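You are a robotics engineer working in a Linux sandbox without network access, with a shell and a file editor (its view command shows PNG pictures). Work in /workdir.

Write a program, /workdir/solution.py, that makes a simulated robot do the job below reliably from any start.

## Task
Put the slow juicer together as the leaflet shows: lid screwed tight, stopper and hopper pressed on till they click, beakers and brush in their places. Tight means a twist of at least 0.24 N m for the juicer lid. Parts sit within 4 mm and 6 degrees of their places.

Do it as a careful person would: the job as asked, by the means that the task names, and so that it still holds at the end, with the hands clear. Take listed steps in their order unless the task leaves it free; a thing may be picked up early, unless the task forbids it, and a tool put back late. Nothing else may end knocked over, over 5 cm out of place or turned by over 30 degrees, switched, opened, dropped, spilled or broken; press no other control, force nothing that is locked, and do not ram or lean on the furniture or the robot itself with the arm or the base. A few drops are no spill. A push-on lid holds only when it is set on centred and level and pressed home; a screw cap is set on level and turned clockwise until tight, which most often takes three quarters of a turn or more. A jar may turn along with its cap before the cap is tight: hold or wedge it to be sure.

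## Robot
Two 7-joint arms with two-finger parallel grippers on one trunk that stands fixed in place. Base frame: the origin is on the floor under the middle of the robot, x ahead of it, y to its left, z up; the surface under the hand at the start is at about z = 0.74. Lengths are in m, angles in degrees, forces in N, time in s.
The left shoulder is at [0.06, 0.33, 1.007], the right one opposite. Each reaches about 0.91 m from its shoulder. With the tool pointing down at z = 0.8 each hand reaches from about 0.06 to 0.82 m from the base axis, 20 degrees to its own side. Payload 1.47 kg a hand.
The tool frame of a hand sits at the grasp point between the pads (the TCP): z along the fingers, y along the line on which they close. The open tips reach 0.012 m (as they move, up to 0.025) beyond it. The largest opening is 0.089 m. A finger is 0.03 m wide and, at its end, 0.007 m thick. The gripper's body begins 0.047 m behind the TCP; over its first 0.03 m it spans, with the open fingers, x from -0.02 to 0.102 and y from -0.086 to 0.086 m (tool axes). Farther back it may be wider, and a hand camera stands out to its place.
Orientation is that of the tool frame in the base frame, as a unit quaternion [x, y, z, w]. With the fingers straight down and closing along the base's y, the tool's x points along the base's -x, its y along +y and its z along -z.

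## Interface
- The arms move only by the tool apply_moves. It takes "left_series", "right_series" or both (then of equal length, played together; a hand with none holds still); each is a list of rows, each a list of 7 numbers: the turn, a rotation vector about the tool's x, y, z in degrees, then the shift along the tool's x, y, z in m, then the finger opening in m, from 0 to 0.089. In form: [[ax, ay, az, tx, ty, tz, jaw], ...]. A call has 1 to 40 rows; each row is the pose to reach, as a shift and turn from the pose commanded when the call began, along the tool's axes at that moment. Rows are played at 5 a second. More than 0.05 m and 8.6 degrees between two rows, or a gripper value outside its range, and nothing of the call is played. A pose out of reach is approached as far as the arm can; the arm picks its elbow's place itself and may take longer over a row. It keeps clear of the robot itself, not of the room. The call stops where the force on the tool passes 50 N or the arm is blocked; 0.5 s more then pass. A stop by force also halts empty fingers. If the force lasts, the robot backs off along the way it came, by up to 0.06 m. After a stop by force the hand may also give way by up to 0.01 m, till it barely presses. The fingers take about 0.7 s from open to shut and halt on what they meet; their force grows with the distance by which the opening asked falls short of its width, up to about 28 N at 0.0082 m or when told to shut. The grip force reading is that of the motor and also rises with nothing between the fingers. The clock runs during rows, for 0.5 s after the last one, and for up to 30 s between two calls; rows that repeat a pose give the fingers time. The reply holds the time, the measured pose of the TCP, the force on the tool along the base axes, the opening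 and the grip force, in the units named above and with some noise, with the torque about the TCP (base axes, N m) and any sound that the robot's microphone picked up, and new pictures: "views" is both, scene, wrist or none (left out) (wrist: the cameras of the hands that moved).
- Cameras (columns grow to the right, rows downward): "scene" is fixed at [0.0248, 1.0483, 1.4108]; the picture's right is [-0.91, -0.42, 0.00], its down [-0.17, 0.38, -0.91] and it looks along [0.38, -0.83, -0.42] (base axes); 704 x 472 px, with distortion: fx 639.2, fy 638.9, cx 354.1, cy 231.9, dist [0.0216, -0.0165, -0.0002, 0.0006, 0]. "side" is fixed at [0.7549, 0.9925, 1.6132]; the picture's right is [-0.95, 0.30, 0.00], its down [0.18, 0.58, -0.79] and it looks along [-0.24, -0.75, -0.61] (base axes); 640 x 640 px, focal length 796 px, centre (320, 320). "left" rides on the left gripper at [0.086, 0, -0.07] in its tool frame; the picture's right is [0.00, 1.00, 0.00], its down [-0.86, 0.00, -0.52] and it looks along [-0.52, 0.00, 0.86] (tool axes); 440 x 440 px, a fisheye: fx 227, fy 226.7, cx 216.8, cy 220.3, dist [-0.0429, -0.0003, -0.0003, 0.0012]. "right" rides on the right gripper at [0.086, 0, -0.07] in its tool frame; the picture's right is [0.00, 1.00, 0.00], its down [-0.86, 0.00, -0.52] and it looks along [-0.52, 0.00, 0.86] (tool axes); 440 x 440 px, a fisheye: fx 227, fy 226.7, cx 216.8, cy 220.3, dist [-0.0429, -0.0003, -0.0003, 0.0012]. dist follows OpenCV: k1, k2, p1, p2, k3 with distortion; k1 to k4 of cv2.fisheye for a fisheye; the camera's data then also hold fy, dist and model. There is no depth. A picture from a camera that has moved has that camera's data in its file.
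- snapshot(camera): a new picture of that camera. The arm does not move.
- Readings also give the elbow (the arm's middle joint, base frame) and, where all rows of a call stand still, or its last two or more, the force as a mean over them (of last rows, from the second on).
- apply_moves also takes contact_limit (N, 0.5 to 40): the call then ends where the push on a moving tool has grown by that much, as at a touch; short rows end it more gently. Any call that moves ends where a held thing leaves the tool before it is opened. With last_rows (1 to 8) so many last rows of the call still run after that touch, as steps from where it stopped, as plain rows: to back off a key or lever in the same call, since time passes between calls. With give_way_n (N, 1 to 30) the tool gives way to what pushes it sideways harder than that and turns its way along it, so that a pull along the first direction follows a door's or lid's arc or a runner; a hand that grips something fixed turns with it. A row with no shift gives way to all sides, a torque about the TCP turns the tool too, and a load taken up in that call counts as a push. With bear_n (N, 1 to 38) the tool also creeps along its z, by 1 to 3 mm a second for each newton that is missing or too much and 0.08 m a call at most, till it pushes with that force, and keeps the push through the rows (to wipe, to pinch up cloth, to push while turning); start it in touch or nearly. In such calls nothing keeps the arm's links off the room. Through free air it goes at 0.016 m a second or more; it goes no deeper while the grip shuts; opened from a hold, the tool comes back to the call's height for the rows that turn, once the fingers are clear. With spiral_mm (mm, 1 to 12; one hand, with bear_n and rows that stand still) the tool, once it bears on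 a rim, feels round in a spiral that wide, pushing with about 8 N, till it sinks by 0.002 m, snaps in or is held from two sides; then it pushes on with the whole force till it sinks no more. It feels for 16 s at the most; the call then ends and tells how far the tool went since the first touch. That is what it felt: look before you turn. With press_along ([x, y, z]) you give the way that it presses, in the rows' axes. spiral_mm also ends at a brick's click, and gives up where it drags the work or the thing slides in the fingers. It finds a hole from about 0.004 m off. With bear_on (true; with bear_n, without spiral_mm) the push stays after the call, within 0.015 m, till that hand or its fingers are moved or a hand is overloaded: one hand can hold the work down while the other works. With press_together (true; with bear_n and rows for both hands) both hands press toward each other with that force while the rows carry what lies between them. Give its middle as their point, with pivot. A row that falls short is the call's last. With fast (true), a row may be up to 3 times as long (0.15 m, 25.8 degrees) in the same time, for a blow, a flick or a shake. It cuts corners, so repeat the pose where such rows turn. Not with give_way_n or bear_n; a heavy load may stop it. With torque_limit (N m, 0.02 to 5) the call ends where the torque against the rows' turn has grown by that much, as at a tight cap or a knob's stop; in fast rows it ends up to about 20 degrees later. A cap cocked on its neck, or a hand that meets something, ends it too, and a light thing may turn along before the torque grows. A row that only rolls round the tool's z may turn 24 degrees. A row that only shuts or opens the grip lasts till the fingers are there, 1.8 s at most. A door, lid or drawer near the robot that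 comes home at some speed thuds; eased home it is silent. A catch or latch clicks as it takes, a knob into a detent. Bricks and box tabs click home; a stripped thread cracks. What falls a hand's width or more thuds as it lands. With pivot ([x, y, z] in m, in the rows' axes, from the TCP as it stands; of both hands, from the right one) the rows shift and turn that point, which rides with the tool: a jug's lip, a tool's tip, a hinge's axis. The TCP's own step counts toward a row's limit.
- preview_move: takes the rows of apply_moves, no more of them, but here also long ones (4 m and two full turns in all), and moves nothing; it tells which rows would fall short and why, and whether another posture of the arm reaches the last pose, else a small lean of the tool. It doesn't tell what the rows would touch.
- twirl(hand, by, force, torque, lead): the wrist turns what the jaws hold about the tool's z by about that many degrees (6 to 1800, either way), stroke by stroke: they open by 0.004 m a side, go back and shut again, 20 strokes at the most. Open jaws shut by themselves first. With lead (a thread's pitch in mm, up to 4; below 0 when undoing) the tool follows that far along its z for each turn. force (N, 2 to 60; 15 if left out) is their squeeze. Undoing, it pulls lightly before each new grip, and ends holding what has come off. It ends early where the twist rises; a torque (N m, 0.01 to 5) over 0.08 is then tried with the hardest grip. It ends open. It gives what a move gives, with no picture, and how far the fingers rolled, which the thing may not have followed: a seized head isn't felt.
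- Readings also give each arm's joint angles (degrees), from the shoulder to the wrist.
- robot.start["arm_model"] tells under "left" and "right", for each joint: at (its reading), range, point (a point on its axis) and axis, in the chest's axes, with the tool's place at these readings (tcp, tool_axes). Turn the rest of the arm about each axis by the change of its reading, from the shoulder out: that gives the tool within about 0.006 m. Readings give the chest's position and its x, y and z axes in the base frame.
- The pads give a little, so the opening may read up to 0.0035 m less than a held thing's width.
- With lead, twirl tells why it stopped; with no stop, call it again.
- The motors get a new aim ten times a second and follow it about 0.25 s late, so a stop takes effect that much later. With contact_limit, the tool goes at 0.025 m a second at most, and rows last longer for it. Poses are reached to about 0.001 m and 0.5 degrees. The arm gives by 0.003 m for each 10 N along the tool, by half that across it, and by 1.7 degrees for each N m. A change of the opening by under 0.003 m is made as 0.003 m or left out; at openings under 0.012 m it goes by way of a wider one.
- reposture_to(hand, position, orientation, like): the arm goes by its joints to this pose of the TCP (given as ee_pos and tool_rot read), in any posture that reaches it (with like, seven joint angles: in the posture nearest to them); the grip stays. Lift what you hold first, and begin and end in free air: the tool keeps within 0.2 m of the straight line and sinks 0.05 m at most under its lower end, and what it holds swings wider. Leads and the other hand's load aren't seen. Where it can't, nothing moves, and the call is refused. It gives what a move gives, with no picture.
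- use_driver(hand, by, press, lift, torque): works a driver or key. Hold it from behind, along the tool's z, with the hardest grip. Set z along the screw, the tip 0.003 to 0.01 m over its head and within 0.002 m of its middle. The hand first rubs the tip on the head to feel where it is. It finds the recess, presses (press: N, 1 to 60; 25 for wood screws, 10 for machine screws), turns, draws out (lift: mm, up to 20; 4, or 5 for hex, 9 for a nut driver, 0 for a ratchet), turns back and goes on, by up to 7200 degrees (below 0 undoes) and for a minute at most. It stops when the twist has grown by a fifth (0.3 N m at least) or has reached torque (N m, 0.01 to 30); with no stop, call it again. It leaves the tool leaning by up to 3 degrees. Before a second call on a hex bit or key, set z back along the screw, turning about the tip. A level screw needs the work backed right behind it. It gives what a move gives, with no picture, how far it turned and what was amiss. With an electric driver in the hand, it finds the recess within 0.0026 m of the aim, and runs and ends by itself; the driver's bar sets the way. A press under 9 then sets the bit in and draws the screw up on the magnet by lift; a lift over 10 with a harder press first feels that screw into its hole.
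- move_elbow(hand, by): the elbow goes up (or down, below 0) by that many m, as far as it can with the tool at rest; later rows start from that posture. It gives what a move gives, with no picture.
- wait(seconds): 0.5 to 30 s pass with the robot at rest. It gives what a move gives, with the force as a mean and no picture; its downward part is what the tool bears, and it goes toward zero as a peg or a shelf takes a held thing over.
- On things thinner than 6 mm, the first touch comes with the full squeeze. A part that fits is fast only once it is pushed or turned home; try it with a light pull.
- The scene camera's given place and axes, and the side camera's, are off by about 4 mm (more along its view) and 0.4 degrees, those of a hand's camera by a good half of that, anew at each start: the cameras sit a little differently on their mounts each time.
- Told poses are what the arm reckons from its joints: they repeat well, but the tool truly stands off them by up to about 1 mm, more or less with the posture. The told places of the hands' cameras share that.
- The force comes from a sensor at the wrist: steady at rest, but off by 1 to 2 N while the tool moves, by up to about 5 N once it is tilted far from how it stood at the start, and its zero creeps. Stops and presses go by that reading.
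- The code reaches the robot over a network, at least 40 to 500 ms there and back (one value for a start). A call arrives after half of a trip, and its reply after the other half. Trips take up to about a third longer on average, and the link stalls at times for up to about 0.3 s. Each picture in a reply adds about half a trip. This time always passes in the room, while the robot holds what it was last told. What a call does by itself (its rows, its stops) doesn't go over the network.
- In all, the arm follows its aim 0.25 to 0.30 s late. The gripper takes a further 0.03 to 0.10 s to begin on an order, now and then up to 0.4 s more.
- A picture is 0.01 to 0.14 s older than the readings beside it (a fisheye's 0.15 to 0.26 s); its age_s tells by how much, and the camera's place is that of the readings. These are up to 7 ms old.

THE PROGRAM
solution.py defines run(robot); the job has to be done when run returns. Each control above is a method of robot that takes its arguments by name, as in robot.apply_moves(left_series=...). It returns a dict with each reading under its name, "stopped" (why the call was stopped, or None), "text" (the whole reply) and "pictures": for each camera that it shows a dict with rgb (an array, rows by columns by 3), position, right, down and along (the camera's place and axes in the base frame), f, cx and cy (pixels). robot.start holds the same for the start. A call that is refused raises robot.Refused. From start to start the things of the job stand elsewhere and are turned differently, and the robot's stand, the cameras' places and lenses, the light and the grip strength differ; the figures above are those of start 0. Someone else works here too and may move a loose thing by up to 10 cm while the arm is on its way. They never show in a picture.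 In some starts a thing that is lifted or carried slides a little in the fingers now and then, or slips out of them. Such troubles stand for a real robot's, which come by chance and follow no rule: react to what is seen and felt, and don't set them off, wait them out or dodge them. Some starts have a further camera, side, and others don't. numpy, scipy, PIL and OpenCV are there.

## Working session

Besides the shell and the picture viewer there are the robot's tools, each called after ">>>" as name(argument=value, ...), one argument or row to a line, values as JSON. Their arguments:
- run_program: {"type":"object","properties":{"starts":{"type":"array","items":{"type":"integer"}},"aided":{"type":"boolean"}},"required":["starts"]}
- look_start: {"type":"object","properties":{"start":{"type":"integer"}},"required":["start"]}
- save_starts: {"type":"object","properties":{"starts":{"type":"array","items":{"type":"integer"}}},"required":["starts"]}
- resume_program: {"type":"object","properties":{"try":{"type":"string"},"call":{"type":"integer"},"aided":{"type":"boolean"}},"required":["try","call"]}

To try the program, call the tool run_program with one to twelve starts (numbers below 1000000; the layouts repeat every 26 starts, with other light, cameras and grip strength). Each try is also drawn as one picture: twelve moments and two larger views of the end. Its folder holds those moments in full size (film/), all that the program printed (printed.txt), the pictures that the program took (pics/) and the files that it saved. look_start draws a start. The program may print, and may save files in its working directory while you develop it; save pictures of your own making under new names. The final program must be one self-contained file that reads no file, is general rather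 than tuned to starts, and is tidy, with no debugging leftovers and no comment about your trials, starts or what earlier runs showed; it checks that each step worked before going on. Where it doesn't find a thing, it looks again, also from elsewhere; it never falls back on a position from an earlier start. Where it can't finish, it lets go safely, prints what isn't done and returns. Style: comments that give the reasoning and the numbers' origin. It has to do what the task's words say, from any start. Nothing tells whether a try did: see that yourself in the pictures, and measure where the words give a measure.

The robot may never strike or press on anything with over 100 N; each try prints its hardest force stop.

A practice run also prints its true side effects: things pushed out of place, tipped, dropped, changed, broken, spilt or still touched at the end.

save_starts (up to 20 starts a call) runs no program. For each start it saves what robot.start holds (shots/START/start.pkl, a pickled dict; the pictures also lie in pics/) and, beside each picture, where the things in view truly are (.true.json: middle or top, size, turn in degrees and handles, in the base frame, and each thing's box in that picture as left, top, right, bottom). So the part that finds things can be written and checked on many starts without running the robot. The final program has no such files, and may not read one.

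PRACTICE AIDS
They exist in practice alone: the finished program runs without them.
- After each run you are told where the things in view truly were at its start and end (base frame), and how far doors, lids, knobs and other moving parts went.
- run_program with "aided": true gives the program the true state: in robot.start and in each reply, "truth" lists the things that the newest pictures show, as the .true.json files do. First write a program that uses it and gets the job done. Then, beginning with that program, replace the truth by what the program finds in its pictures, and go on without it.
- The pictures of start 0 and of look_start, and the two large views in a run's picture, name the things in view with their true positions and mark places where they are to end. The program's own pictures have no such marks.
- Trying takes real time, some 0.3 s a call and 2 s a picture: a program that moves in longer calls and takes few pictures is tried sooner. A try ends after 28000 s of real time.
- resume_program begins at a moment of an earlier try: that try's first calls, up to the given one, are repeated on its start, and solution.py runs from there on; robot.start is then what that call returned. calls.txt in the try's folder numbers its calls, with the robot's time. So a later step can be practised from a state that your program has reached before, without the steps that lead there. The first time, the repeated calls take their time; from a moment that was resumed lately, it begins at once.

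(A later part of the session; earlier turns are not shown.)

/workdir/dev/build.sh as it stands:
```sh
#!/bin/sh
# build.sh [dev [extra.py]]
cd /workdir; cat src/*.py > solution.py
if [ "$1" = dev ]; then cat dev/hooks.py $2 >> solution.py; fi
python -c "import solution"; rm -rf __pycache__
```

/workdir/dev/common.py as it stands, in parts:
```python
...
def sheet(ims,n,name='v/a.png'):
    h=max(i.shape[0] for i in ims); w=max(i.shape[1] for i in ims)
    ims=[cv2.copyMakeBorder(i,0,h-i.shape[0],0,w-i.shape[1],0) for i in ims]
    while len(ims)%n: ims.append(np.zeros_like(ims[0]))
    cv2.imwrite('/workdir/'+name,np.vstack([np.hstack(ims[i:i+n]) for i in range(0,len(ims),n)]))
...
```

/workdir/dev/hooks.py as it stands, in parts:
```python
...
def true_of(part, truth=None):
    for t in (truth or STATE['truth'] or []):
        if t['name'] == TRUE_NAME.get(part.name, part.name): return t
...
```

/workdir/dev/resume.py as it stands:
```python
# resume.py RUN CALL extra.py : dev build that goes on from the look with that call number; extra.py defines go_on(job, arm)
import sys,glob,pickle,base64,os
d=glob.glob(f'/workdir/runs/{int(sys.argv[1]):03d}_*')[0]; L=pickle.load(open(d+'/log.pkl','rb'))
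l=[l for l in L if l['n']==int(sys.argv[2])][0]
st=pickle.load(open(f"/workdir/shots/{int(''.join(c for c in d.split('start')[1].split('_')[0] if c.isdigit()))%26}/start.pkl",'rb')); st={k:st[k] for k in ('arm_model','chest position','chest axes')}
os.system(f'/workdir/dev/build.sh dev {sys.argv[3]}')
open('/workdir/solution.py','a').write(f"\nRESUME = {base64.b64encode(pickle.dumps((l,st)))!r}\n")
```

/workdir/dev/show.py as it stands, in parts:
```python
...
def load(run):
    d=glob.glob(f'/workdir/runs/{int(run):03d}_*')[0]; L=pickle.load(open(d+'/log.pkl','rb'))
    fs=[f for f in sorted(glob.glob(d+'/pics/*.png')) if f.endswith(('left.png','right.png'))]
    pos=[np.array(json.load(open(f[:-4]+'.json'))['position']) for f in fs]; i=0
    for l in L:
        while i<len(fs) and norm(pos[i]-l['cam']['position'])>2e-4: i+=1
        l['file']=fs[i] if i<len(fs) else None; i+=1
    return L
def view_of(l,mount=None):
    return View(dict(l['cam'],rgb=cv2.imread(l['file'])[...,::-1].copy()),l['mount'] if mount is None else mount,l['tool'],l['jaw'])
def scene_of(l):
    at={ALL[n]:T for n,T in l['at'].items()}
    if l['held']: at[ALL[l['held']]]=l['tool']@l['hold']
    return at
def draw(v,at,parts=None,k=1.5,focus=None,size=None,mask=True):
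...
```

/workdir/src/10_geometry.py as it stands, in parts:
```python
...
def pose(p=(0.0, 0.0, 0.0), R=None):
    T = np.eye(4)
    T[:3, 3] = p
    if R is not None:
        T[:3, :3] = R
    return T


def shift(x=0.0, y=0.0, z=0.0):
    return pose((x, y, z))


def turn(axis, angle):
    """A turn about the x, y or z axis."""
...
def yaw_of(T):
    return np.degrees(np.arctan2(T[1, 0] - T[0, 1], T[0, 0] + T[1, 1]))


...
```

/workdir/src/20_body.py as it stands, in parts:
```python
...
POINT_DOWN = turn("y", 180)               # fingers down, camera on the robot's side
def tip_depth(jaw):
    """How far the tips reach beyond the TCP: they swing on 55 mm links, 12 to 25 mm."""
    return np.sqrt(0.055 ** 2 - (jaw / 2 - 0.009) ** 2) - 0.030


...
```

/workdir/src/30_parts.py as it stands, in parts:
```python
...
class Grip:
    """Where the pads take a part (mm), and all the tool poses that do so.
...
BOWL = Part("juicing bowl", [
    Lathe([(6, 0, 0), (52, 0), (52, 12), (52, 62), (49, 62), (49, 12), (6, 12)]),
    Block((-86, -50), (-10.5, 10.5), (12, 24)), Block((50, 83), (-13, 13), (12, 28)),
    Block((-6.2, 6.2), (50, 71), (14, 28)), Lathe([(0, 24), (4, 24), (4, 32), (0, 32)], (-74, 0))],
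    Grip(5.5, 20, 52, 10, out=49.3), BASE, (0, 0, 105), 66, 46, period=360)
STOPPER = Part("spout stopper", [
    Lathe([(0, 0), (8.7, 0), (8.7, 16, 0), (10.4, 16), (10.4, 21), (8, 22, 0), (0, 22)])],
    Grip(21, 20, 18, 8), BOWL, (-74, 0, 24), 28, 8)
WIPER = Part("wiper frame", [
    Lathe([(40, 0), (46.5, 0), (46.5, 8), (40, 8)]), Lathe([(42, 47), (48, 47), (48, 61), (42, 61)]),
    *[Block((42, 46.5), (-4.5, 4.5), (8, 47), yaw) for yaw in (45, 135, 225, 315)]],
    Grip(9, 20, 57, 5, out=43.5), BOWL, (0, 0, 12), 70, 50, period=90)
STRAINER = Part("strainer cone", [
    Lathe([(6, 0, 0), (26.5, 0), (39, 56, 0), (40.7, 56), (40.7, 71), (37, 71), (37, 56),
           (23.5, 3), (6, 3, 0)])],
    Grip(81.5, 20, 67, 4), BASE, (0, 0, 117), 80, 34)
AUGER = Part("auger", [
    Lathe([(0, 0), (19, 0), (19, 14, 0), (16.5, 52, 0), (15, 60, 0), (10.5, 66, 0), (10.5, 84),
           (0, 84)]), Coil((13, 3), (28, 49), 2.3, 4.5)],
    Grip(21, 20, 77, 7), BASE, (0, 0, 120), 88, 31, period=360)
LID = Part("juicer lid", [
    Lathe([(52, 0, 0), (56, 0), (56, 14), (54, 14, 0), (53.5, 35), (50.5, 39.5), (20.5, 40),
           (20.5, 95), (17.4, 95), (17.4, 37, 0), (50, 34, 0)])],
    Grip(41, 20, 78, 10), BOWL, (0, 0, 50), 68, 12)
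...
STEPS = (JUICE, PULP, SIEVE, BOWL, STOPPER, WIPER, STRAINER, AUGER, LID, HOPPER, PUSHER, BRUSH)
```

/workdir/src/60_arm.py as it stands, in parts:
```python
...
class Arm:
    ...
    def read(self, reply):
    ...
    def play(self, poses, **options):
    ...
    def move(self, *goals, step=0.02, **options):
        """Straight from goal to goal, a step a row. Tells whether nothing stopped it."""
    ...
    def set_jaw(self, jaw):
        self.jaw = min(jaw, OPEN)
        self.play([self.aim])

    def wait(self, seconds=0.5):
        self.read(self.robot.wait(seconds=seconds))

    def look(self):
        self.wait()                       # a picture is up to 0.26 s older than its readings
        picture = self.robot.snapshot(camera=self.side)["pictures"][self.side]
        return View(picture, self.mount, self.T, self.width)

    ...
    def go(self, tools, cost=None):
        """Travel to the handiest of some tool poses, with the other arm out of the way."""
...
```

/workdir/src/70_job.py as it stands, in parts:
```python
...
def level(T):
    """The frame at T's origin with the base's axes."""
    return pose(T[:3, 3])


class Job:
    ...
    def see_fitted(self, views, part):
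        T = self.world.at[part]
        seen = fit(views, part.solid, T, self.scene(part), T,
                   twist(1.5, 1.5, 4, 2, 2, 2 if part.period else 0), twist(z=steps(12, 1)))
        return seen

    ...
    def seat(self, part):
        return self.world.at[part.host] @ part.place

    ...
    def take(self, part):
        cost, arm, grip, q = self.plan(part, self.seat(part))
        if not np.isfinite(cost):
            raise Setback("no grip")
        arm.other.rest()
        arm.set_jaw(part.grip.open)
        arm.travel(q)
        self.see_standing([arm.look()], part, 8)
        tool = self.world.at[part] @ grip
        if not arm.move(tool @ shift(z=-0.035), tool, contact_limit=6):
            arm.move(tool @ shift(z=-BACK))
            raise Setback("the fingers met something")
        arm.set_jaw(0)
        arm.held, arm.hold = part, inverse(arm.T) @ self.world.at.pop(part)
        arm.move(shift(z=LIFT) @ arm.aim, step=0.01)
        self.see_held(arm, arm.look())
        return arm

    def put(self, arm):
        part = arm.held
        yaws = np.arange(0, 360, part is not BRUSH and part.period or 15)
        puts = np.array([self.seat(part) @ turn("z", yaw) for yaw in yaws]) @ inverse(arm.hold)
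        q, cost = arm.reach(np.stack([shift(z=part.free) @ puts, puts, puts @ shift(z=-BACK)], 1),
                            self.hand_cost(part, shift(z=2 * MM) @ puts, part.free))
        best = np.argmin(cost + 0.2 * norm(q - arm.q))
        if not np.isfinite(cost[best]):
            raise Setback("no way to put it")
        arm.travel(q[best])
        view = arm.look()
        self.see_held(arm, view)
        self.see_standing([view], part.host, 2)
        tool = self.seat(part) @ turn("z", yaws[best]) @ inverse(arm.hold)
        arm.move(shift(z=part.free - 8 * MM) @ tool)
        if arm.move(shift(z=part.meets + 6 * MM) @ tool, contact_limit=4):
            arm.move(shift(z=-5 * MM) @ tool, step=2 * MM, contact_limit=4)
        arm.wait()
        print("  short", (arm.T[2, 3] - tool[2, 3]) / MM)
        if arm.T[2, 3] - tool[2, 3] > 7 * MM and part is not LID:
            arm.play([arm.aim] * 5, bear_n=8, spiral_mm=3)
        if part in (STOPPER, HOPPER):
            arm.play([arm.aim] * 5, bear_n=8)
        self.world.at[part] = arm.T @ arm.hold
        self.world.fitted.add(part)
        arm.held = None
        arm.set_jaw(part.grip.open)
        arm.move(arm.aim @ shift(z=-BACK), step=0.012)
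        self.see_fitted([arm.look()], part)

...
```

```bash
cd /workdir && cat > dev/pr.sh <<'E'
#!/bin/sh
# pr.sh RUN : compact print-out
sed -e 's/ q=\[[^]]*\]//; s/_series//; s/: the force on the tool changed by as much as was asked.*/ TOUCH/; s/; the commanded pose[^]]*//; s/  */ /g; s/contact_limit/cl/; s/'"'"'\(left\|right\)'"'"': //' /workdir/runs/$(printf %03d $1)_*/printed.txt
E
chmod +x dev/pr.sh; dev/pr.sh 9 | cut -c1-170 | grep -v "seconds': 0.5"
```

```text
 #96 t=134.9 apply l p=[642.9 227. 862. ] F=[0.4, -0.5, -0.2] M=[0.08, 0.07, 0.0] w=25.5 {1} 
 stand juicing bowl s=0.69 n=433 c=[626.8 272.1 771. ] yaw=100.3 tilt=0.0 | err=[ 0.8 -0.9 0. ] tyaw=99.0 ttilt=0 0.7s
 #99 t=139.8 apply l p=[644.5 226.8 806.8] F=[-0.1, -0.3, -0.1] M=[0.05, 0.0, 0.0] w=25.5 {4, 'cl': 6} 
 #100 t=140.8 apply l p=[644.6 226.7 806.7] F=[-0.2, -0.6, -0.1] M=[0.08, -0.02, 0.01] w=4.9 {1} 
 #101 t=142.4 wait l p=[644.6 226.8 806.8] F=[0.2, -0.3, -0.4] M=[0.09, -0.07, -0.03] w=4.9 {'seconds': 1} 
 #102 t=144.1 apply l p=[644.5 226.5 826.6] F=[-0.4, 0.1, -2.3] M=[-0.08, -0.05, -0.01] w=4.9 {5} 
 #103 t=146.7 wait l p=[644.8 226.4 826.6] F=[-0.3, 0.0, -2.1] M=[-0.07, -0.05, 0.0] w=4.9 {'seconds': 2} 
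{'name': 'juicing bowl', 'centre': [0.626, 0.272, 0.791], 'size': [0.169, 0.123, 0.062], 'yaw': 99.0, 'tilt': 0, 'foot_top_z': [0.759, 0.822]}
 #106 t=158.6 wait l p=[644.8 226.4 826.6] F=[-0.4, 0.1, -2.2] M=[-0.09, -0.07, 0.0] w=4.9 {'seconds': 10} 
{'name': 'juicing bowl', 'centre': [0.626, 0.272, 0.791], 'size': [0.169, 0.123, 0.062], 'yaw': 99.0, 'tilt': 0, 'foot_top_z': [0.759, 0.822]}
 #109 t=161.3 apply l p=[644.6 226.6 806.9] F=[-0.2, -0.3, -1.5] M=[-0.02, -0.03, -0.01] w=4.9 {1, 'cl': 4} 
 #110 t=162.4 apply l p=[644.7 226.7 807.1] F=[-0.1, -0.1, -0.1] M=[0.02, -0.01, 0.0] w=25.9 {1} 
 #111 t=163.6 apply l p=[643.9 226.9 861.8] F=[-0.1, -0.2, -0.6] M=[0.03, 0.0, 0.0] w=25.9 {3} 
 #112 t=164.4 apply l p=[644.1 226.9 862.3] F=[0.0, -0.1, -0.6] M=[0.01, 0.01, 0.0] w=25.9 {1} 
 stand juicing bowl s=0.69 n=433 c=[627.4 270.6 771. ] yaw=100.3 tilt=0.0 | err=[ 1.4 -1.4 0. ] tyaw=99.0 ttilt=0 0.7s
 #115 t=169.3 apply l p=[645.8 225.3 806.6] F=[0.2, 0.0, -0.3] M=[0.02, 0.04, 0.01] w=25.9 {4, 'cl': 6} 
 #116 t=170.6 apply l p=[645.8 225. 807.3] F=[0.1, -0.2, -0.3] M=[0.04, 0.02, -0.01] w=4.9 {1} 
 #117 t=172.2 wait l p=[645.8 225. 807.3] F=[0.4, -0.1, -0.5] M=[0.03, 0.04, -0.02] w=4.9 {'seconds': 1} 
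 #118 t=173.6 apply l p=[644.8 225.3 827.3] F=[0.3, 0.1, -2.5] M=[-0.09, 0.04, -0.01] w=4.9 {4} 
 #119 t=176.2 wait l p=[644.7 225.2 827. ] F=[0.2, -0.1, -2.4] M=[-0.06, 0.02, -0.01] w=4.9 {'seconds': 2} 
{'name': 'juicing bowl', 'centre': [0.626, 0.271, 0.79], 'size': [0.169, 0.123, 0.062], 'yaw': 98.0, 'tilt': 1, 'foot_top_z': [0.758, 0.822]}
 #122 t=188.2 wait l p=[644.7 225.3 827. ] F=[0.3, -0.1, -2.5] M=[-0.06, 0.04, 0.0] w=4.9 {'seconds': 10} 
{'name': 'juicing bowl', 'centre': [0.626, 0.271, 0.79], 'size': [0.169, 0.123, 0.062], 'yaw': 98.0, 'tilt': 1, 'foot_top_z': [0.758, 0.822]}
 #125 t=190.9 apply l p=[645.7 225. 808. ] F=[-0.6, 0.0, 0.2] M=[0.0, 0.1, 0.04] w=4.9 {2, 'cl': 4} 
 #126 t=191.9 apply l p=[645.6 225.2 806.8] F=[-0.2, 0.2, 0.0] M=[-0.02, -0.02, 0.01] w=25.9 {1} 
 #127 t=193.2 apply l p=[645.1 225.6 862. ] F=[0.0, 0.0, -0.7] M=[0.02, 0.02, 0.01] w=25.9 {3} 
 #128 t=194.0 apply l p=[645.3 225.5 861.8] F=[0.0, -0.1, -0.5] M=[0.02, 0.02, 0.0] w=25.9 {1} 
 stand juicing bowl s=0.68 n=431 c=[628.2 269.2 771. ] yaw=99.7 tilt=0.0 | err=[ 1.2 -1.8 0. ] tyaw=98.0 ttilt=0 0.7s
 #131 t=199.3 apply l p=[645.7 223.5 798.6] F=[0.2, 0.0, -0.1] M=[0.01, 0.03, 0.0] w=25.9 {5, 'cl': 6} 
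 #132 t=200.5 apply l p=[645.4 223.5 798.8] F=[-0.1, -0.4, 0.3] M=[0.09, 0.12, 0.05] w=4.9 {1} 
 #133 t=202.1 wait l p=[645.4 223.6 798.8] F=[-0.3, 0.1, 0.0] M=[0.03, -0.03, 0.04] w=4.9 {'seconds': 1} 
 #134 t=203.8 apply l p=[645.4 222.9 819.4] F=[0.2, 0.2, -2.3] M=[-0.1, 0.0, -0.01] w=4.9 {5} 
 #135 t=206.4 wait l p=[645.4 223.1 819.2] F=[0.0, 0.2, -2.3] M=[-0.1, -0.02, -0.01] w=4.9 {'seconds': 2} 
{'name': 'juicing bowl', 'centre': [0.628, 0.269, 0.791], 'size': [0.169, 0.123, 0.062], 'yaw': 98.0, 'tilt': 1, 'foot_top_z': [0.759, 0.823]}
 #138 t=218.3 wait l p=[645.4 223.1 819.2] F=[0.2, -0.1, -2.2] M=[-0.07, 0.01, 0.0] w=4.9 {'seconds': 10} 
{'name': 'juicing bowl', 'centre': [0.628, 0.269, 0.791], 'size': [0.169, 0.123, 0.062], 'yaw': 98.0, 'tilt': 1, 'foot_top_z': [0.759, 0.823]}
 #141 t=221.0 apply l p=[645.6 224.1 799.4] F=[-0.1, 0.1, -0.8] M=[-0.07, -0.03, 0.02] w=4.9 {2, 'cl': 4} 
 #142 t=222.1 apply l p=[645.6 224.1 799.4] F=[0.0, 0.1, 0.0] M=[0.0, -0.01, 0.01] w=25.9 {1} 
 #143 t=223.3 apply l p=[645.1 223.8 854.1] F=[0.1, -0.1, -0.5] M=[0.02, 0.01, 0.01] w=25.9 {3} 
cpu 2.889197168
 
```

```bash
cd /workdir && tail -15 /tmp/p1.txt; python - <<'E'
s=open('src/30_parts.py').read(); open('src/30_parts.py','w').write(s.replace("Grip(5.5, 20, 52, 10, out=49.3)","Grip(5, 20, 50, 12, out=49.5)"))
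s=open('src/70_job.py').read()
s=s.replace("        arm.set_jaw(0)\n","        arm.set_jaw(0)\n        arm.wait()\n").replace("arm.aim, step=0.01)","arm.aim, step=0.006)")
open('src/70_job.py','w').write(s)
E
cat > /tmp/x.py <<'E'
def go_on(job, arm):
    for part in STEPS:
        if part not in job.world.fitted: job.put(job.take(part))
E
python dev/resume.py 8 90 /tmp/x.py
```

```text
11 jui:r0/0 pul:l0/0 foa:l0/2 jui:l0/0 spo:l0/1 wip:r0/2 str:r0/0 aug:r0/0 lid:r0/1 hop:r35/0 foo:r0/1 cle:r45/2 T=234 calls=162 cpu=16
12 jui:r0/0 pul:r0/1 foa:l0/2 jui:l0/0 spo:l15/3 wip:r0/2 str:r0/0 aug:r15/1 lid:r0/1 hop:l35/0 foo:r15/1 cle:l45/2[no clear way for the left arm] T=231 calls=158 cpu=18
13 jui:r0/0 pul:r0/1 foa:r0/2 jui:r0/1 spo:r0/1 wip:r0/2 str:r15/2 aug:r15/2 lid:r0/0 hop:r35/0 foo:r0/0[no clear way for the right arm] cle:r45/2 T=228 calls=161 cpu=17
14 jui:r15/1 pul:r0/1 foa:r0/2 jui:r0/1 spo:r0/1 wip:r0/2 str:r0/0 aug:r15/2 lid:r15/1 hop:l35/0 foo:r0/1 cle:r45/2 T=250 calls=168 cpu=17
15 jui:l0/1 pul:r0/1 foa:r0/2 jui:l0/0 spo:r0/3 wip:r0/2 str:r0/0 aug:r0/1 lid:r0/0 hop:l35/0 foo:r0/1 cle:l45/2[no clear way for the left arm] T=242 calls=161 cpu=18
16 jui:r0/0 pul:r0/0 foa:l0/2 jui:l0/0 spo:r0/1 wip:r0/2 str:r0/1 aug:r15/3 lid:r0/0 hop:l35/0 foo:l15/1 cle:l45/2[no clear way for the left arm] T=232 calls=159 cpu=18
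17 jui:l0/1 pul:r0/1 foa:r0/2 jui:l0/0 spo:l0/1 wip:r0/2 str:r0/0 aug:r15/3 lid:r0/0 hop:l35/0 foo:l15/1 cle:l45/inf[no grip] T=228 calls=155 cpu=16
18 jui:r0/0 pul:r0/1 foa:l0/2 jui:l0/1 spo:l0/1 wip:r0/2 str:r0/0 aug:l0/inf[no grip] lid:r15/1 hop:l35/0 foo:r0/1 cle:r45/2 T=233 calls=156 cpu=17
19 jui:r0/0 pul:r0/0 foa:r0/2 jui:l0/0 spo:r15/4 wip:r0/2 str:r0/1 aug:r0/0 lid:r0/0 hop:l35/0 foo:r15/2[no clear way for the right arm] cle:l45/3 T=234 calls=161 cpu=16
20 jui:l15/2 pul:r0/1 foa:r0/2 jui:l0/0 spo:r15/4 wip:l0/2 str:r0/0 aug:r15/1 lid:r0/1 hop:l35/0 foo:r15/1 cle:r45/2 T=264 calls=172 cpu=17
21 jui:r15/2 pul:l0/1 foa:l0/2 jui:l0/1 spo:l15/3 wip:r0/2 str:r0/0 aug:r0/1 lid:r0/0 hop:l35/0 foo:r15/1 cle:r45/3 T=256 calls=170 cpu=17
22 jui:l0/0 pul:r0/0 foa:r0/2 jui:l0/0 spo:l0/2 wip:r0/2 str:r0/1 aug:r15/2 lid:r15/2 hop:l35/0 foo:r0/0 cle:r45/2 T=251 calls=167 cpu=17
23 jui:l0/1 pul:r0/1 foa:r0/2 jui:l0/0 spo:r15/4 wip:r0/2 str:r0/0 aug:r0/1 lid:r0/0 hop:l35/0 foo:l15/1 cle:l45/2 T=261 calls=171 cpu=16
24 jui:l0/0 pul:r0/1 foa:l0/2 jui:l0/0 spo:l0/1 wip:r0/2 str:r0/0 aug:r15/2 lid:r0/0 hop:l35/0 foo:l15/1 cle:l45/2 T=258 calls=173 cpu=16
25 jui:l0/0 pul:r15/2 foa:l0/2 jui:l0/1 spo:l0/1 wip:r0/2 str:r0/0 aug:r0/1 lid:r15/1 hop:l35/0 foo:r15/1 cle:r45/2[no clear way for the right arm] T=243 calls=161 cpu=16
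```

>>> resume_program(
  try="008_start0",
  call=90,
  aided=true,
)

```text
start 0: the program ran to its end; ended at 231 s after 71 calls; force stops 0; side effects: none; picture: runs/010_start0/film.png
truly, at the start (base frame, m): juicer base middle [0.579, -0.039, 0.815], turned -92.0 degrees; juice beaker middle [0.469, 0.188, 0.775], turned -171.0 degrees; pulp beaker middle [0.348, 0.05, 0.775], turned 163.0 degrees; foam sieve middle [0.368, 0.189, 0.753], turned -131.0 degrees; juicing bowl middle [0.626, 0.273, 0.771], turned 99.0 degrees; wiper frame middle [0.383, -0.282, 0.77], turned -125.0 degrees; strainer cone middle [0.543, -0.264, 0.775], turned -95.0 degrees; auger middle [0.723, -0.048, 0.782], turned 81.0 degrees; food pusher middle [0.506, -0.455, 0.788], turned -152.0 degrees; cleaning brush middle [0.445, 0.012, 0.748], turned 20.0 degrees; spout stopper middle [0.763, 0.274, 0.751], turned 85.0 degrees; juicer lid middle [0.738, -0.293, 0.787], turned -92.0 degrees; juicer hopper middle [0.76, 0.185, 0.761], turned 90.0 degrees; feeder flower middle [0.485, 0.415, 0.746], turned -44.0 degrees; bee guard middle [0.555, 0.415, 0.748], turned 90.0 degrees; feeder flower middle [0.485, 0.485, 0.746], turned -67.0 degrees
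truly, at the end (base frame, m): juicer base middle [0.579, -0.039, 0.815], turned -92.0 degrees; juice beaker middle [0.584, 0.055, 0.787], turned 158.0 degrees; pulp beaker middle [0.576, -0.135, 0.787], turned 147.0 degrees; foam sieve middle [0.585, 0.054, 0.817], turned -152.0 degrees; juicing bowl middle [0.589, -0.04, 0.876], turned -92.0 degrees; wiper frame middle [0.58, -0.041, 0.888], turned -90.0 degrees; strainer cone middle [0.543, -0.264, 0.775], turned -95.0 degrees; auger middle [0.723, -0.048, 0.782], turned 81.0 degrees; food pusher middle [0.506, -0.455, 0.788], turned -152.0 degrees; cleaning brush middle [0.445, 0.012, 0.748], turned 20.0 degrees; spout stopper middle [0.582, 0.033, 0.879], turned 89.0 degrees; juicer lid middle [0.738, -0.293, 0.787], turned -92.0 degrees; juicer hopper middle [0.76, 0.185, 0.761], turned 90.0 degrees; juicer leaflet middle [0.914, -0.03, 0.873], turned -90.0 degrees; feeder flower middle [0.485, 0.415, 0.746], turned -44.0 degrees; feeder flower middle [0.485, 0.485, 0.746], turned -67.0 degrees
```

```bash
cd /workdir && dev/pr.sh 10 | cut -c1-250 | grep -v "repos\|{1} $\| File\|~~"
```

```text
PLAN juicing bowl cost=0.7 left lean=0 1.3s
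 #94 t=133.5 wait l p=[641.7 324.7 857.8] F=[-0.1, -0.2, -0.2] M=[0.05, -0.01, 0.0] w=24.8 {'seconds': 0.5} 
 stand juicing bowl s=0.69 n=455 c=[626.8 271.8 771. ] yaw=100.2 tilt=0.0 | err=[ 0.8 -1.2 0. ] tyaw=99.0 ttilt=0 0.3s
 #96 t=136.8 apply l p=[639.6 324.4 802.4] F=[-0.1, 0.1, -0.4] M=[0.01, -0.01, 0.0] w=24.8 {4, 'cl': 6} 
 #98 t=139.2 wait l p=[639.6 324.3 802.4] F=[0.1, -0.1, -0.1] M=[0.04, 0.14, 0.0] w=4.9 {'seconds': 0.5} 
 #99 t=141.1 apply l p=[639.4 325. 832.7] F=[-0.6, -0.8, -0.6] M=[-0.28, -0.01, -0.05] w=4.9 {6} 
 #100 t=142.2 wait l p=[639.5 324.7 832.3] F=[-0.1, 0.0, -2.1] M=[0.1, -0.01, -0.01] w=4.9 {'seconds': 0.5} 
 held juicing bowl s=0.63 n=456 c=[627.9 270.8 799.1] yaw=100.2 tilt=0.6 | err=[ 0.9 -1.2 1.1] tyaw=100.0 ttilt=1
 #104 t=148.6 wait l p=[566.3 -87.7 975. ] F=[-0.1, -0.1, -2.4] M=[-0.05, 0.02, 0.0] w=4.6 {'seconds': 0.5} 
 held juicing bowl s=0.57 n=453 c=[592.7 -40.2 941.3] yaw=-92.5 tilt=0.8 | err=[1.7 0.8 1.3] tyaw=-96.0 ttilt=0
 stand base s=0.83 n=496 c=[580.7 -39.4 814.5] yaw=-92.2 tilt=0.0 | err=[ 1.7 -0.4 -0.5] tyaw=-92.0 ttilt=0 0.0s
 #107 t=150.6 apply l p=[564.5 -85.6 961.6] F=[-0.1, -0.3, -1.8] M=[-0.01, 0.02, 0.0] w=4.6 {1, 'cl': 4} 
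 #108 t=154.7 apply l p=[564.8 -86.4 934.6] F=[-0.2, 0.1, -1.2] M=[-0.02, -0.07, 0.01] w=4.6 {29, 'cl': 4} ["stopped in row 17 (left hand) TOUCH
 #109 t=155.8 wait l p=[564.4 -86.1 934.9] F=[-0.7, -0.6, 0.4] M=[-0.01, -0.17, -0.03] w=4.6 {'seconds': 0.5} 
 short 24.632167589841547
 #110 t=160.1 apply l p=[566.9 -87.5 910.8] F=[-0.5, 0.5, 0.2] M=[-0.05, -0.09, 0.02] w=4.6 {5, 'bear_n': 8, 'spiral_mm': 3} ['the left tool went since the first touch: [0.0021, -0.0024, -0.0185]', 'stopped in row 5 (left hand): it sank and bears aga
 #112 t=162.8 apply l p=[567.5 -87.2 965. ] F=[0.1, 0.1, -0.5] M=[-0.01, 0.02, -0.01] w=24.8 {5} 
 #113 t=163.9 wait l p=[567.5 -87.6 966.1] F=[0.0, 0.3, -0.4] M=[-0.03, 0.01, 0.0] w=24.8 {'seconds': 0.5} 
 FITTED juicing bowl s=0.63 n=448 c=[589.5 -38.8 876.2] yaw=-87.9 tilt=0.5 | err=[1.5 0.2 0.2] tyaw=-92.0 ttilt=0
PLAN spout stopper cost=1.7 left lean=0 0.4s
 #118 t=169.8 wait l p=[764.4 274.2 829.9] F=[0.0, -0.3, -0.4] M=[0.06, 0.02, 0.01] w=40.9 {'seconds': 0.5} 
 stand spout stopper s=0.70 n=52 c=[764.2 274. 750.5] yaw=85.0 tilt=0.0 | err=[ 1.2 0. -0.5] tyaw=85.0 ttilt=0 0.0s
 #120 t=172.8 apply l p=[763.8 273.7 775.2] F=[-0.1, -0.4, -0.1] M=[0.07, -0.01, 0.0] w=40.9 {3, 'cl': 6} 
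 #122 t=175.2 wait l p=[763.9 273.8 775.3] F=[0.0, -0.3, 0.1] M=[0.05, 0.0, 0.0] w=20.6 {'seconds': 0.5} 
 #123 t=177.1 apply l p=[764.3 273.6 804.7] F=[0.2, -0.2, -0.6] M=[0.03, 0.04, 0.0] w=20.6 {6} 
 #124 t=178.2 wait l p=[764.3 273.7 804.6] F=[0.1, 0.1, -0.6] M=[-0.01, 0.02, 0.0] w=20.6 {'seconds': 0.5} 
 held spout stopper s=0.64 n=39 c=[764.9 273.7 780. ] yaw=85.0 tilt=0.8 | err=[ 0.9 -0.3 -1. ] tyaw=85.0 ttilt=0
 #128 t=183.8 wait l p=[578. 33.5 932.5] F=[0.1, 0.3, -0.8] M=[-0.02, 0.03, 0.0] w=20.6 {'seconds': 0.5} 
 held spout stopper s=0.66 n=43 c=[578.4 34. 908.3] yaw=91.4 tilt=0.8 | err=[ 0.4 -0. -0.7] tyaw=92.0 ttilt=1
 stand juicing bowl s=0.63 n=509 c=[589.1 -39.9 876.4] yaw=-92.4 tilt=0.6 | err=[ 1.1 -0.9 0.4] tyaw=-92.0 ttilt=0 0.0s
 #131 t=186.6 apply l p=[581.4 32.3 919.5] F=[0.0, 0.3, 0.0] M=[-0.03, 0.01, 0.0] w=20.6 {1, 'cl': 4} 
 #132 t=188.9 apply l p=[582.2 32.4 908.8] F=[0.1, 0.1, -0.3] M=[0.01, 0.02, 0.0] w=20.6 {10, 'cl': 4} ["stopped in row 8 (left hand) TOUCH
 #133 t=190.0 wait l p=[581.6 32.4 909.1] F=[0.4, 0.6, -0.1] M=[0.02, 0.06, 0.01] w=20.6 {'seconds': 0.5} 
 short 4.59551938790459
 #134 t=191.7 apply l p=[582.4 32.7 902.5] F=[-2.3, 2.4, 7.8] M=[0.05, 0.04, 0.01] w=20.6 {5, 'bear_n': 8} 
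 #136 t=194.8 apply l p=[582.3 32.3 952.3] F=[0.1, 0.2, -0.6] M=[-0.02, 0.01, 0.0] w=41.3 {5} 
 #137 t=195.9 wait l p=[582.4 32.1 952.4] F=[0.1, 0.1, -0.5] M=[-0.01, 0.02, 0.0] w=41.3 {'seconds': 0.5} 
 FITTED spout stopper s=0.62 n=41 c=[582.8 33.2 877.8] yaw=87.7 tilt=1.0 | err=[ 0.8 0.2 -1.2] tyaw=89.0 ttilt=0
PLAN wiper frame cost=2.2 right lean=0 0.6s
 #142 t=203.2 wait r p=[ 379.1 -325.2 871.7] F=[-0.2, -0.3, -0.2] M=[0.06, -0.03, 0.01] w=28.7 {'seconds': 0.5} 
 stand wiper frame s=0.81 n=568 c=[ 382.4 -281.3 770.5] yaw=-125.0 tilt=0.0 | err=[-0.6 0.7 0.5] tyaw=-125.0 ttilt=0 0.3s
 #144 t=206.6 apply r p=[ 378.2 -324.9 816.3] F=[-0.4, 0.1, 0.2] M=[0.0, -0.06, 0.01] w=28.7 {3, 'cl': 6} 
 #146 t=208.9 wait r p=[ 378.1 -324.7 817.1] F=[0.1, -0.2, -0.2] M=[0.03, 0.02, 0.0] w=8.0 {'seconds': 0.5} 
 #147 t=210.8 apply r p=[ 378.3 -324.4 847.2] F=[0.1, -0.2, -0.7] M=[0.01, 0.0, 0.0] w=8.0 {6} 
 #148 t=211.9 wait r p=[ 377.9 -324.5 846.9] F=[-0.2, 0.0, -1.3] M=[-0.02, -0.04, 0.0] w=8.0 {'seconds': 0.5} 
 held wiper frame s=0.83 n=640 c=[ 381.8 -281.2 801.2] yaw=-125.0 tilt=0.2 | err=[-0.2 -0.2 1.2] tyaw=-124.0 ttilt=0
 #152 t=216.7 wait r p=[ 599.9 -79.6 1003.3] F=[-0.3, -0.3, -0.6] M=[0.04, -0.05, 0.0] w=8.0 {'seconds': 0.5} 
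 held wiper frame s=0.83 n=641 c=[579.8 -40.7 958. ] yaw=-92.5 tilt=0.6 | err=[0.8 0.3 1. ] tyaw=-91.0 ttilt=1
 stand juicing bowl s=0.68 n=356 c=[589.4 -39.3 876.4] yaw=-91.3 tilt=0.6 | err=[0.4 0.7 0.4] tyaw=-92.0 ttilt=0 0.0s
 #155 t=218.8 apply r p=[600.9 -78.8 989.6] F=[-0.6, 0.1, -0.3] M=[-0.02, -0.1, 0.01] w=8.0 {1, 'cl': 4} 
 #156 t=225.5 apply r p=[601.9 -79. 935.2] F=[-0.5, -0.3, 0.4] M=[0.04, -0.06, 0.01] w=8.0 {31, 'cl': 4} ["stopped in row 31 (right hand) TOUCH
 #157 t=226.7 wait r p=[601.3 -79.5 935.4] F=[-0.6, -0.3, 0.2] M=[0.04, -0.09, 0.0] w=8.0 {'seconds': 0.5} 
 short 2.0514955916137723
 #159 t=229.5 apply r p=[601.3 -79. 990.4] F=[-0.2, -0.1, -0.4] M=[0.02, -0.03, 0.0] w=29.0 {5} 
 #160 t=230.7 wait r p=[601.4 -79.1 989.9] F=[0.0, -0.3, -0.4] M=[0.05, -0.01, 0.0] w=29.0 {'seconds': 0.5} 
 FITTED wiper frame s=0.84 n=441 c=[579.9 -40.8 889. ] yaw=-89.6 tilt=0.2 | err=[-0.1 0.2 1. ] tyaw=-90.0 ttilt=0
PLAN strainer cone cost=inf left lean=0 0.3s
Traceback (most recent call last):
<run_path>.Setback: no grip

cpu 4.740659266
 
```

```bash
cd /workdir && grep "#110\|#13[45]" runs/010_start0/printed.txt; cat > /tmp/b.py <<'E'
exec(open('/workdir/dev/show.py').read())
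L=load(10); ims=[]
for i,p in ((0,BOWL),(2,BOWL),(3,BOWL),(6,BOWL),(7,STOPPER),(11,BOWL)):
    l=L[i]; ims.append(draw(view_of(l),scene_of(l),parts=[],focus=p,size=560,mask=False))
sheet(ims,3)
E
python /tmp/b.py
```

```text
    #110 t=160.1 apply l p=[566.9 -87.5 910.8] F=[-0.5, 0.5, 0.2] M=[-0.05, -0.09, 0.02] w=4.6 q=[45, 42, -8, 67, 6, 72, -158] {'left_series': 5, 'bear_n': 8, 'spiral_mm': 3} ['the left tool went since the first touch: [0.0021, -0.0024, -0.0185]', 'stopped in row 5 (left hand): it sank and bears again, or is held from two sides; the commanded pose is now the measured one']
    #134 t=191.7 apply l p=[582.4  32.7 902.5] F=[-2.3, 2.4, 7.8] M=[0.05, 0.04, 0.01] w=20.6 q=[42, 30, -16, 88, 9, 64, -68] {'left_series': 5, 'bear_n': 8} 
    #135 t=193.1 apply l p=[583.3  32.7 902.4] F=[0.2, 0.2, -0.1] M=[-0.03, 0.04, 0.0] w=41.3 q=[42, 30, -16, 88, 9, 64, -68] {'left_series': 1} 
```

View /workdir/v/a.png

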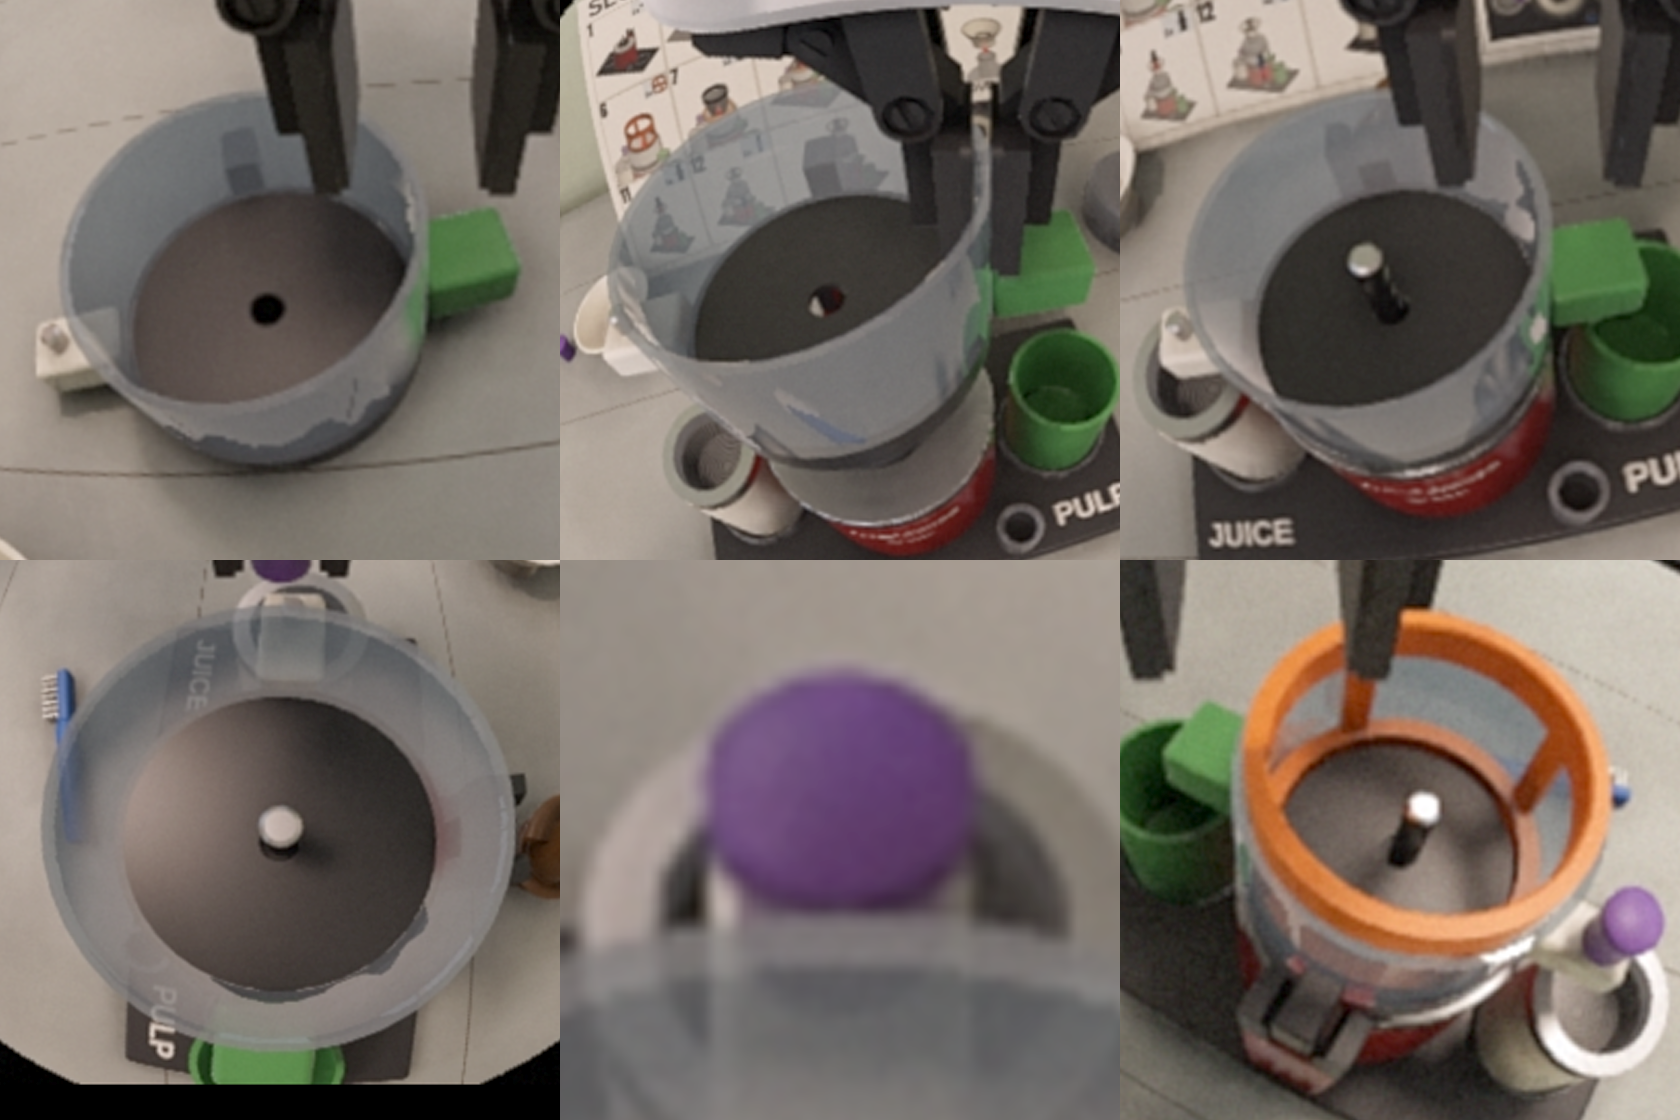

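```bash
cd /workdir && python - <<'E'
s=open('src/70_job.py').read()
s=s.replace("        self.world.at[part] = arm.T @ arm.hold\n","        T = arm.T @ arm.hold\n        self.world.at[part] = shift(*T[:2, 3], self.seat(part)[2, 3]) @ turn('z', yaw_of(T))\n")
open('src/70_job.py','w').write(s)
s=open('src/30_parts.py').read(); open('src/30_parts.py','w').write(s.replace("BASE, (0, 0, 117), 80","BASE, (0, 0, 117.5), 80"))
E
cat > /tmp/x.py <<'E'
def go_on(job, arm):
    w=job.world
    for p in (BOWL,WIPER): T=w.at[p]; w.at[p]=shift(*T[:2,3],job.seat(p)[2,3])@turn('z',yaw_of(T))
    top=level(w.at[STOPPER])@shift(z=0.022)
    arm.set_jaw(0)
    tool=top@turn('z',-90)@POINT_DOWN@shift(z=-tip_depth(0))
    arm.go([tool@shift(z=-0.05)])
    arm.move(tool@shift(z=-0.008)); arm.move(tool@shift(z=0.005),step=0.002,contact_limit=3); arm.wait()
    for f in (6,10,14,18,24,30,36):
        arm.play([arm.aim]*3,bear_n=f,bear_on=True); t=arm.text
        job.robot.snapshot(camera=arm.side); print(true_of(BOWL),true_of(STOPPER))
        if 'click' in t: print(t); break
    arm.move(tool@shift(z=-0.05)); job.see_fitted([arm.look()],STOPPER)
    for part in (STRAINER,AUGER,LID): job.put(job.take(part))
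E
python dev/resume.py 10 161 /tmp/x.py; tail -2 runs/010_start0/calls.txt
```

```text
160 230.7 s wait
161 230.8 s snapshot
```

>>> resume_program(
  try="010_start0",
  call=161,
  aided=true,
)

```text
start 0: the program ran to its end; ended at 354 s after 93 calls; force stops 0; side effects: none; picture: runs/011_start0/film.png
truly, at the start (base frame, m): juicer base middle [0.579, -0.039, 0.815], turned -92.0 degrees; juice beaker middle [0.469, 0.188, 0.775], turned -171.0 degrees; pulp beaker middle [0.348, 0.05, 0.775], turned 163.0 degrees; foam sieve middle [0.368, 0.189, 0.753], turned -131.0 degrees; juicing bowl middle [0.626, 0.273, 0.771], turned 99.0 degrees; wiper frame middle [0.383, -0.282, 0.77], turned -125.0 degrees; strainer cone middle [0.543, -0.264, 0.775], turned -95.0 degrees; auger middle [0.723, -0.048, 0.782], turned 81.0 degrees; food pusher middle [0.506, -0.455, 0.788], turned -152.0 degrees; cleaning brush middle [0.445, 0.012, 0.748], turned 20.0 degrees; spout stopper middle [0.763, 0.274, 0.751], turned 85.0 degrees; juicer lid middle [0.738, -0.293, 0.787], turned -92.0 degrees; juicer hopper middle [0.76, 0.185, 0.761], turned 90.0 degrees; feeder flower middle [0.485, 0.415, 0.746], turned -44.0 degrees; bee guard middle [0.555, 0.415, 0.748], turned 90.0 degrees; feeder flower middle [0.485, 0.485, 0.746], turned -67.0 degrees
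truly, at the end (base frame, m): juicer base middle [0.579, -0.039, 0.815], turned -92.0 degrees; juice beaker middle [0.584, 0.055, 0.787], turned 158.0 degrees; pulp beaker middle [0.576, -0.135, 0.787], turned 147.0 degrees; foam sieve middle [0.585, 0.054, 0.817], turned -152.0 degrees; juicing bowl middle [0.589, -0.039, 0.876], turned -92.0 degrees; wiper frame middle [0.579, -0.04, 0.888], turned -89.0 degrees; strainer cone middle [0.579, -0.039, 0.893], turned -61.0 degrees; auger middle [0.58, -0.04, 0.903], turned -90.0 degrees; food pusher middle [0.506, -0.455, 0.788], turned -152.0 degrees; cleaning brush middle [0.445, 0.012, 0.748], turned 20.0 degrees; spout stopper middle [0.593, 0.176, 0.75], turned -60.0 degrees; juicer lid middle [0.58, -0.04, 0.947], turned -62.0 degrees; juicer hopper middle [0.76, 0.185, 0.761], turned 90.0 degrees; feeder flower middle [0.485, 0.415, 0.746], turned -44.0 degrees; feeder flower middle [0.485, 0.485, 0.746], turned -67.0 degrees; juicer leaflet middle [0.914, -0.03, 0.873], turned -90.0 degrees
```

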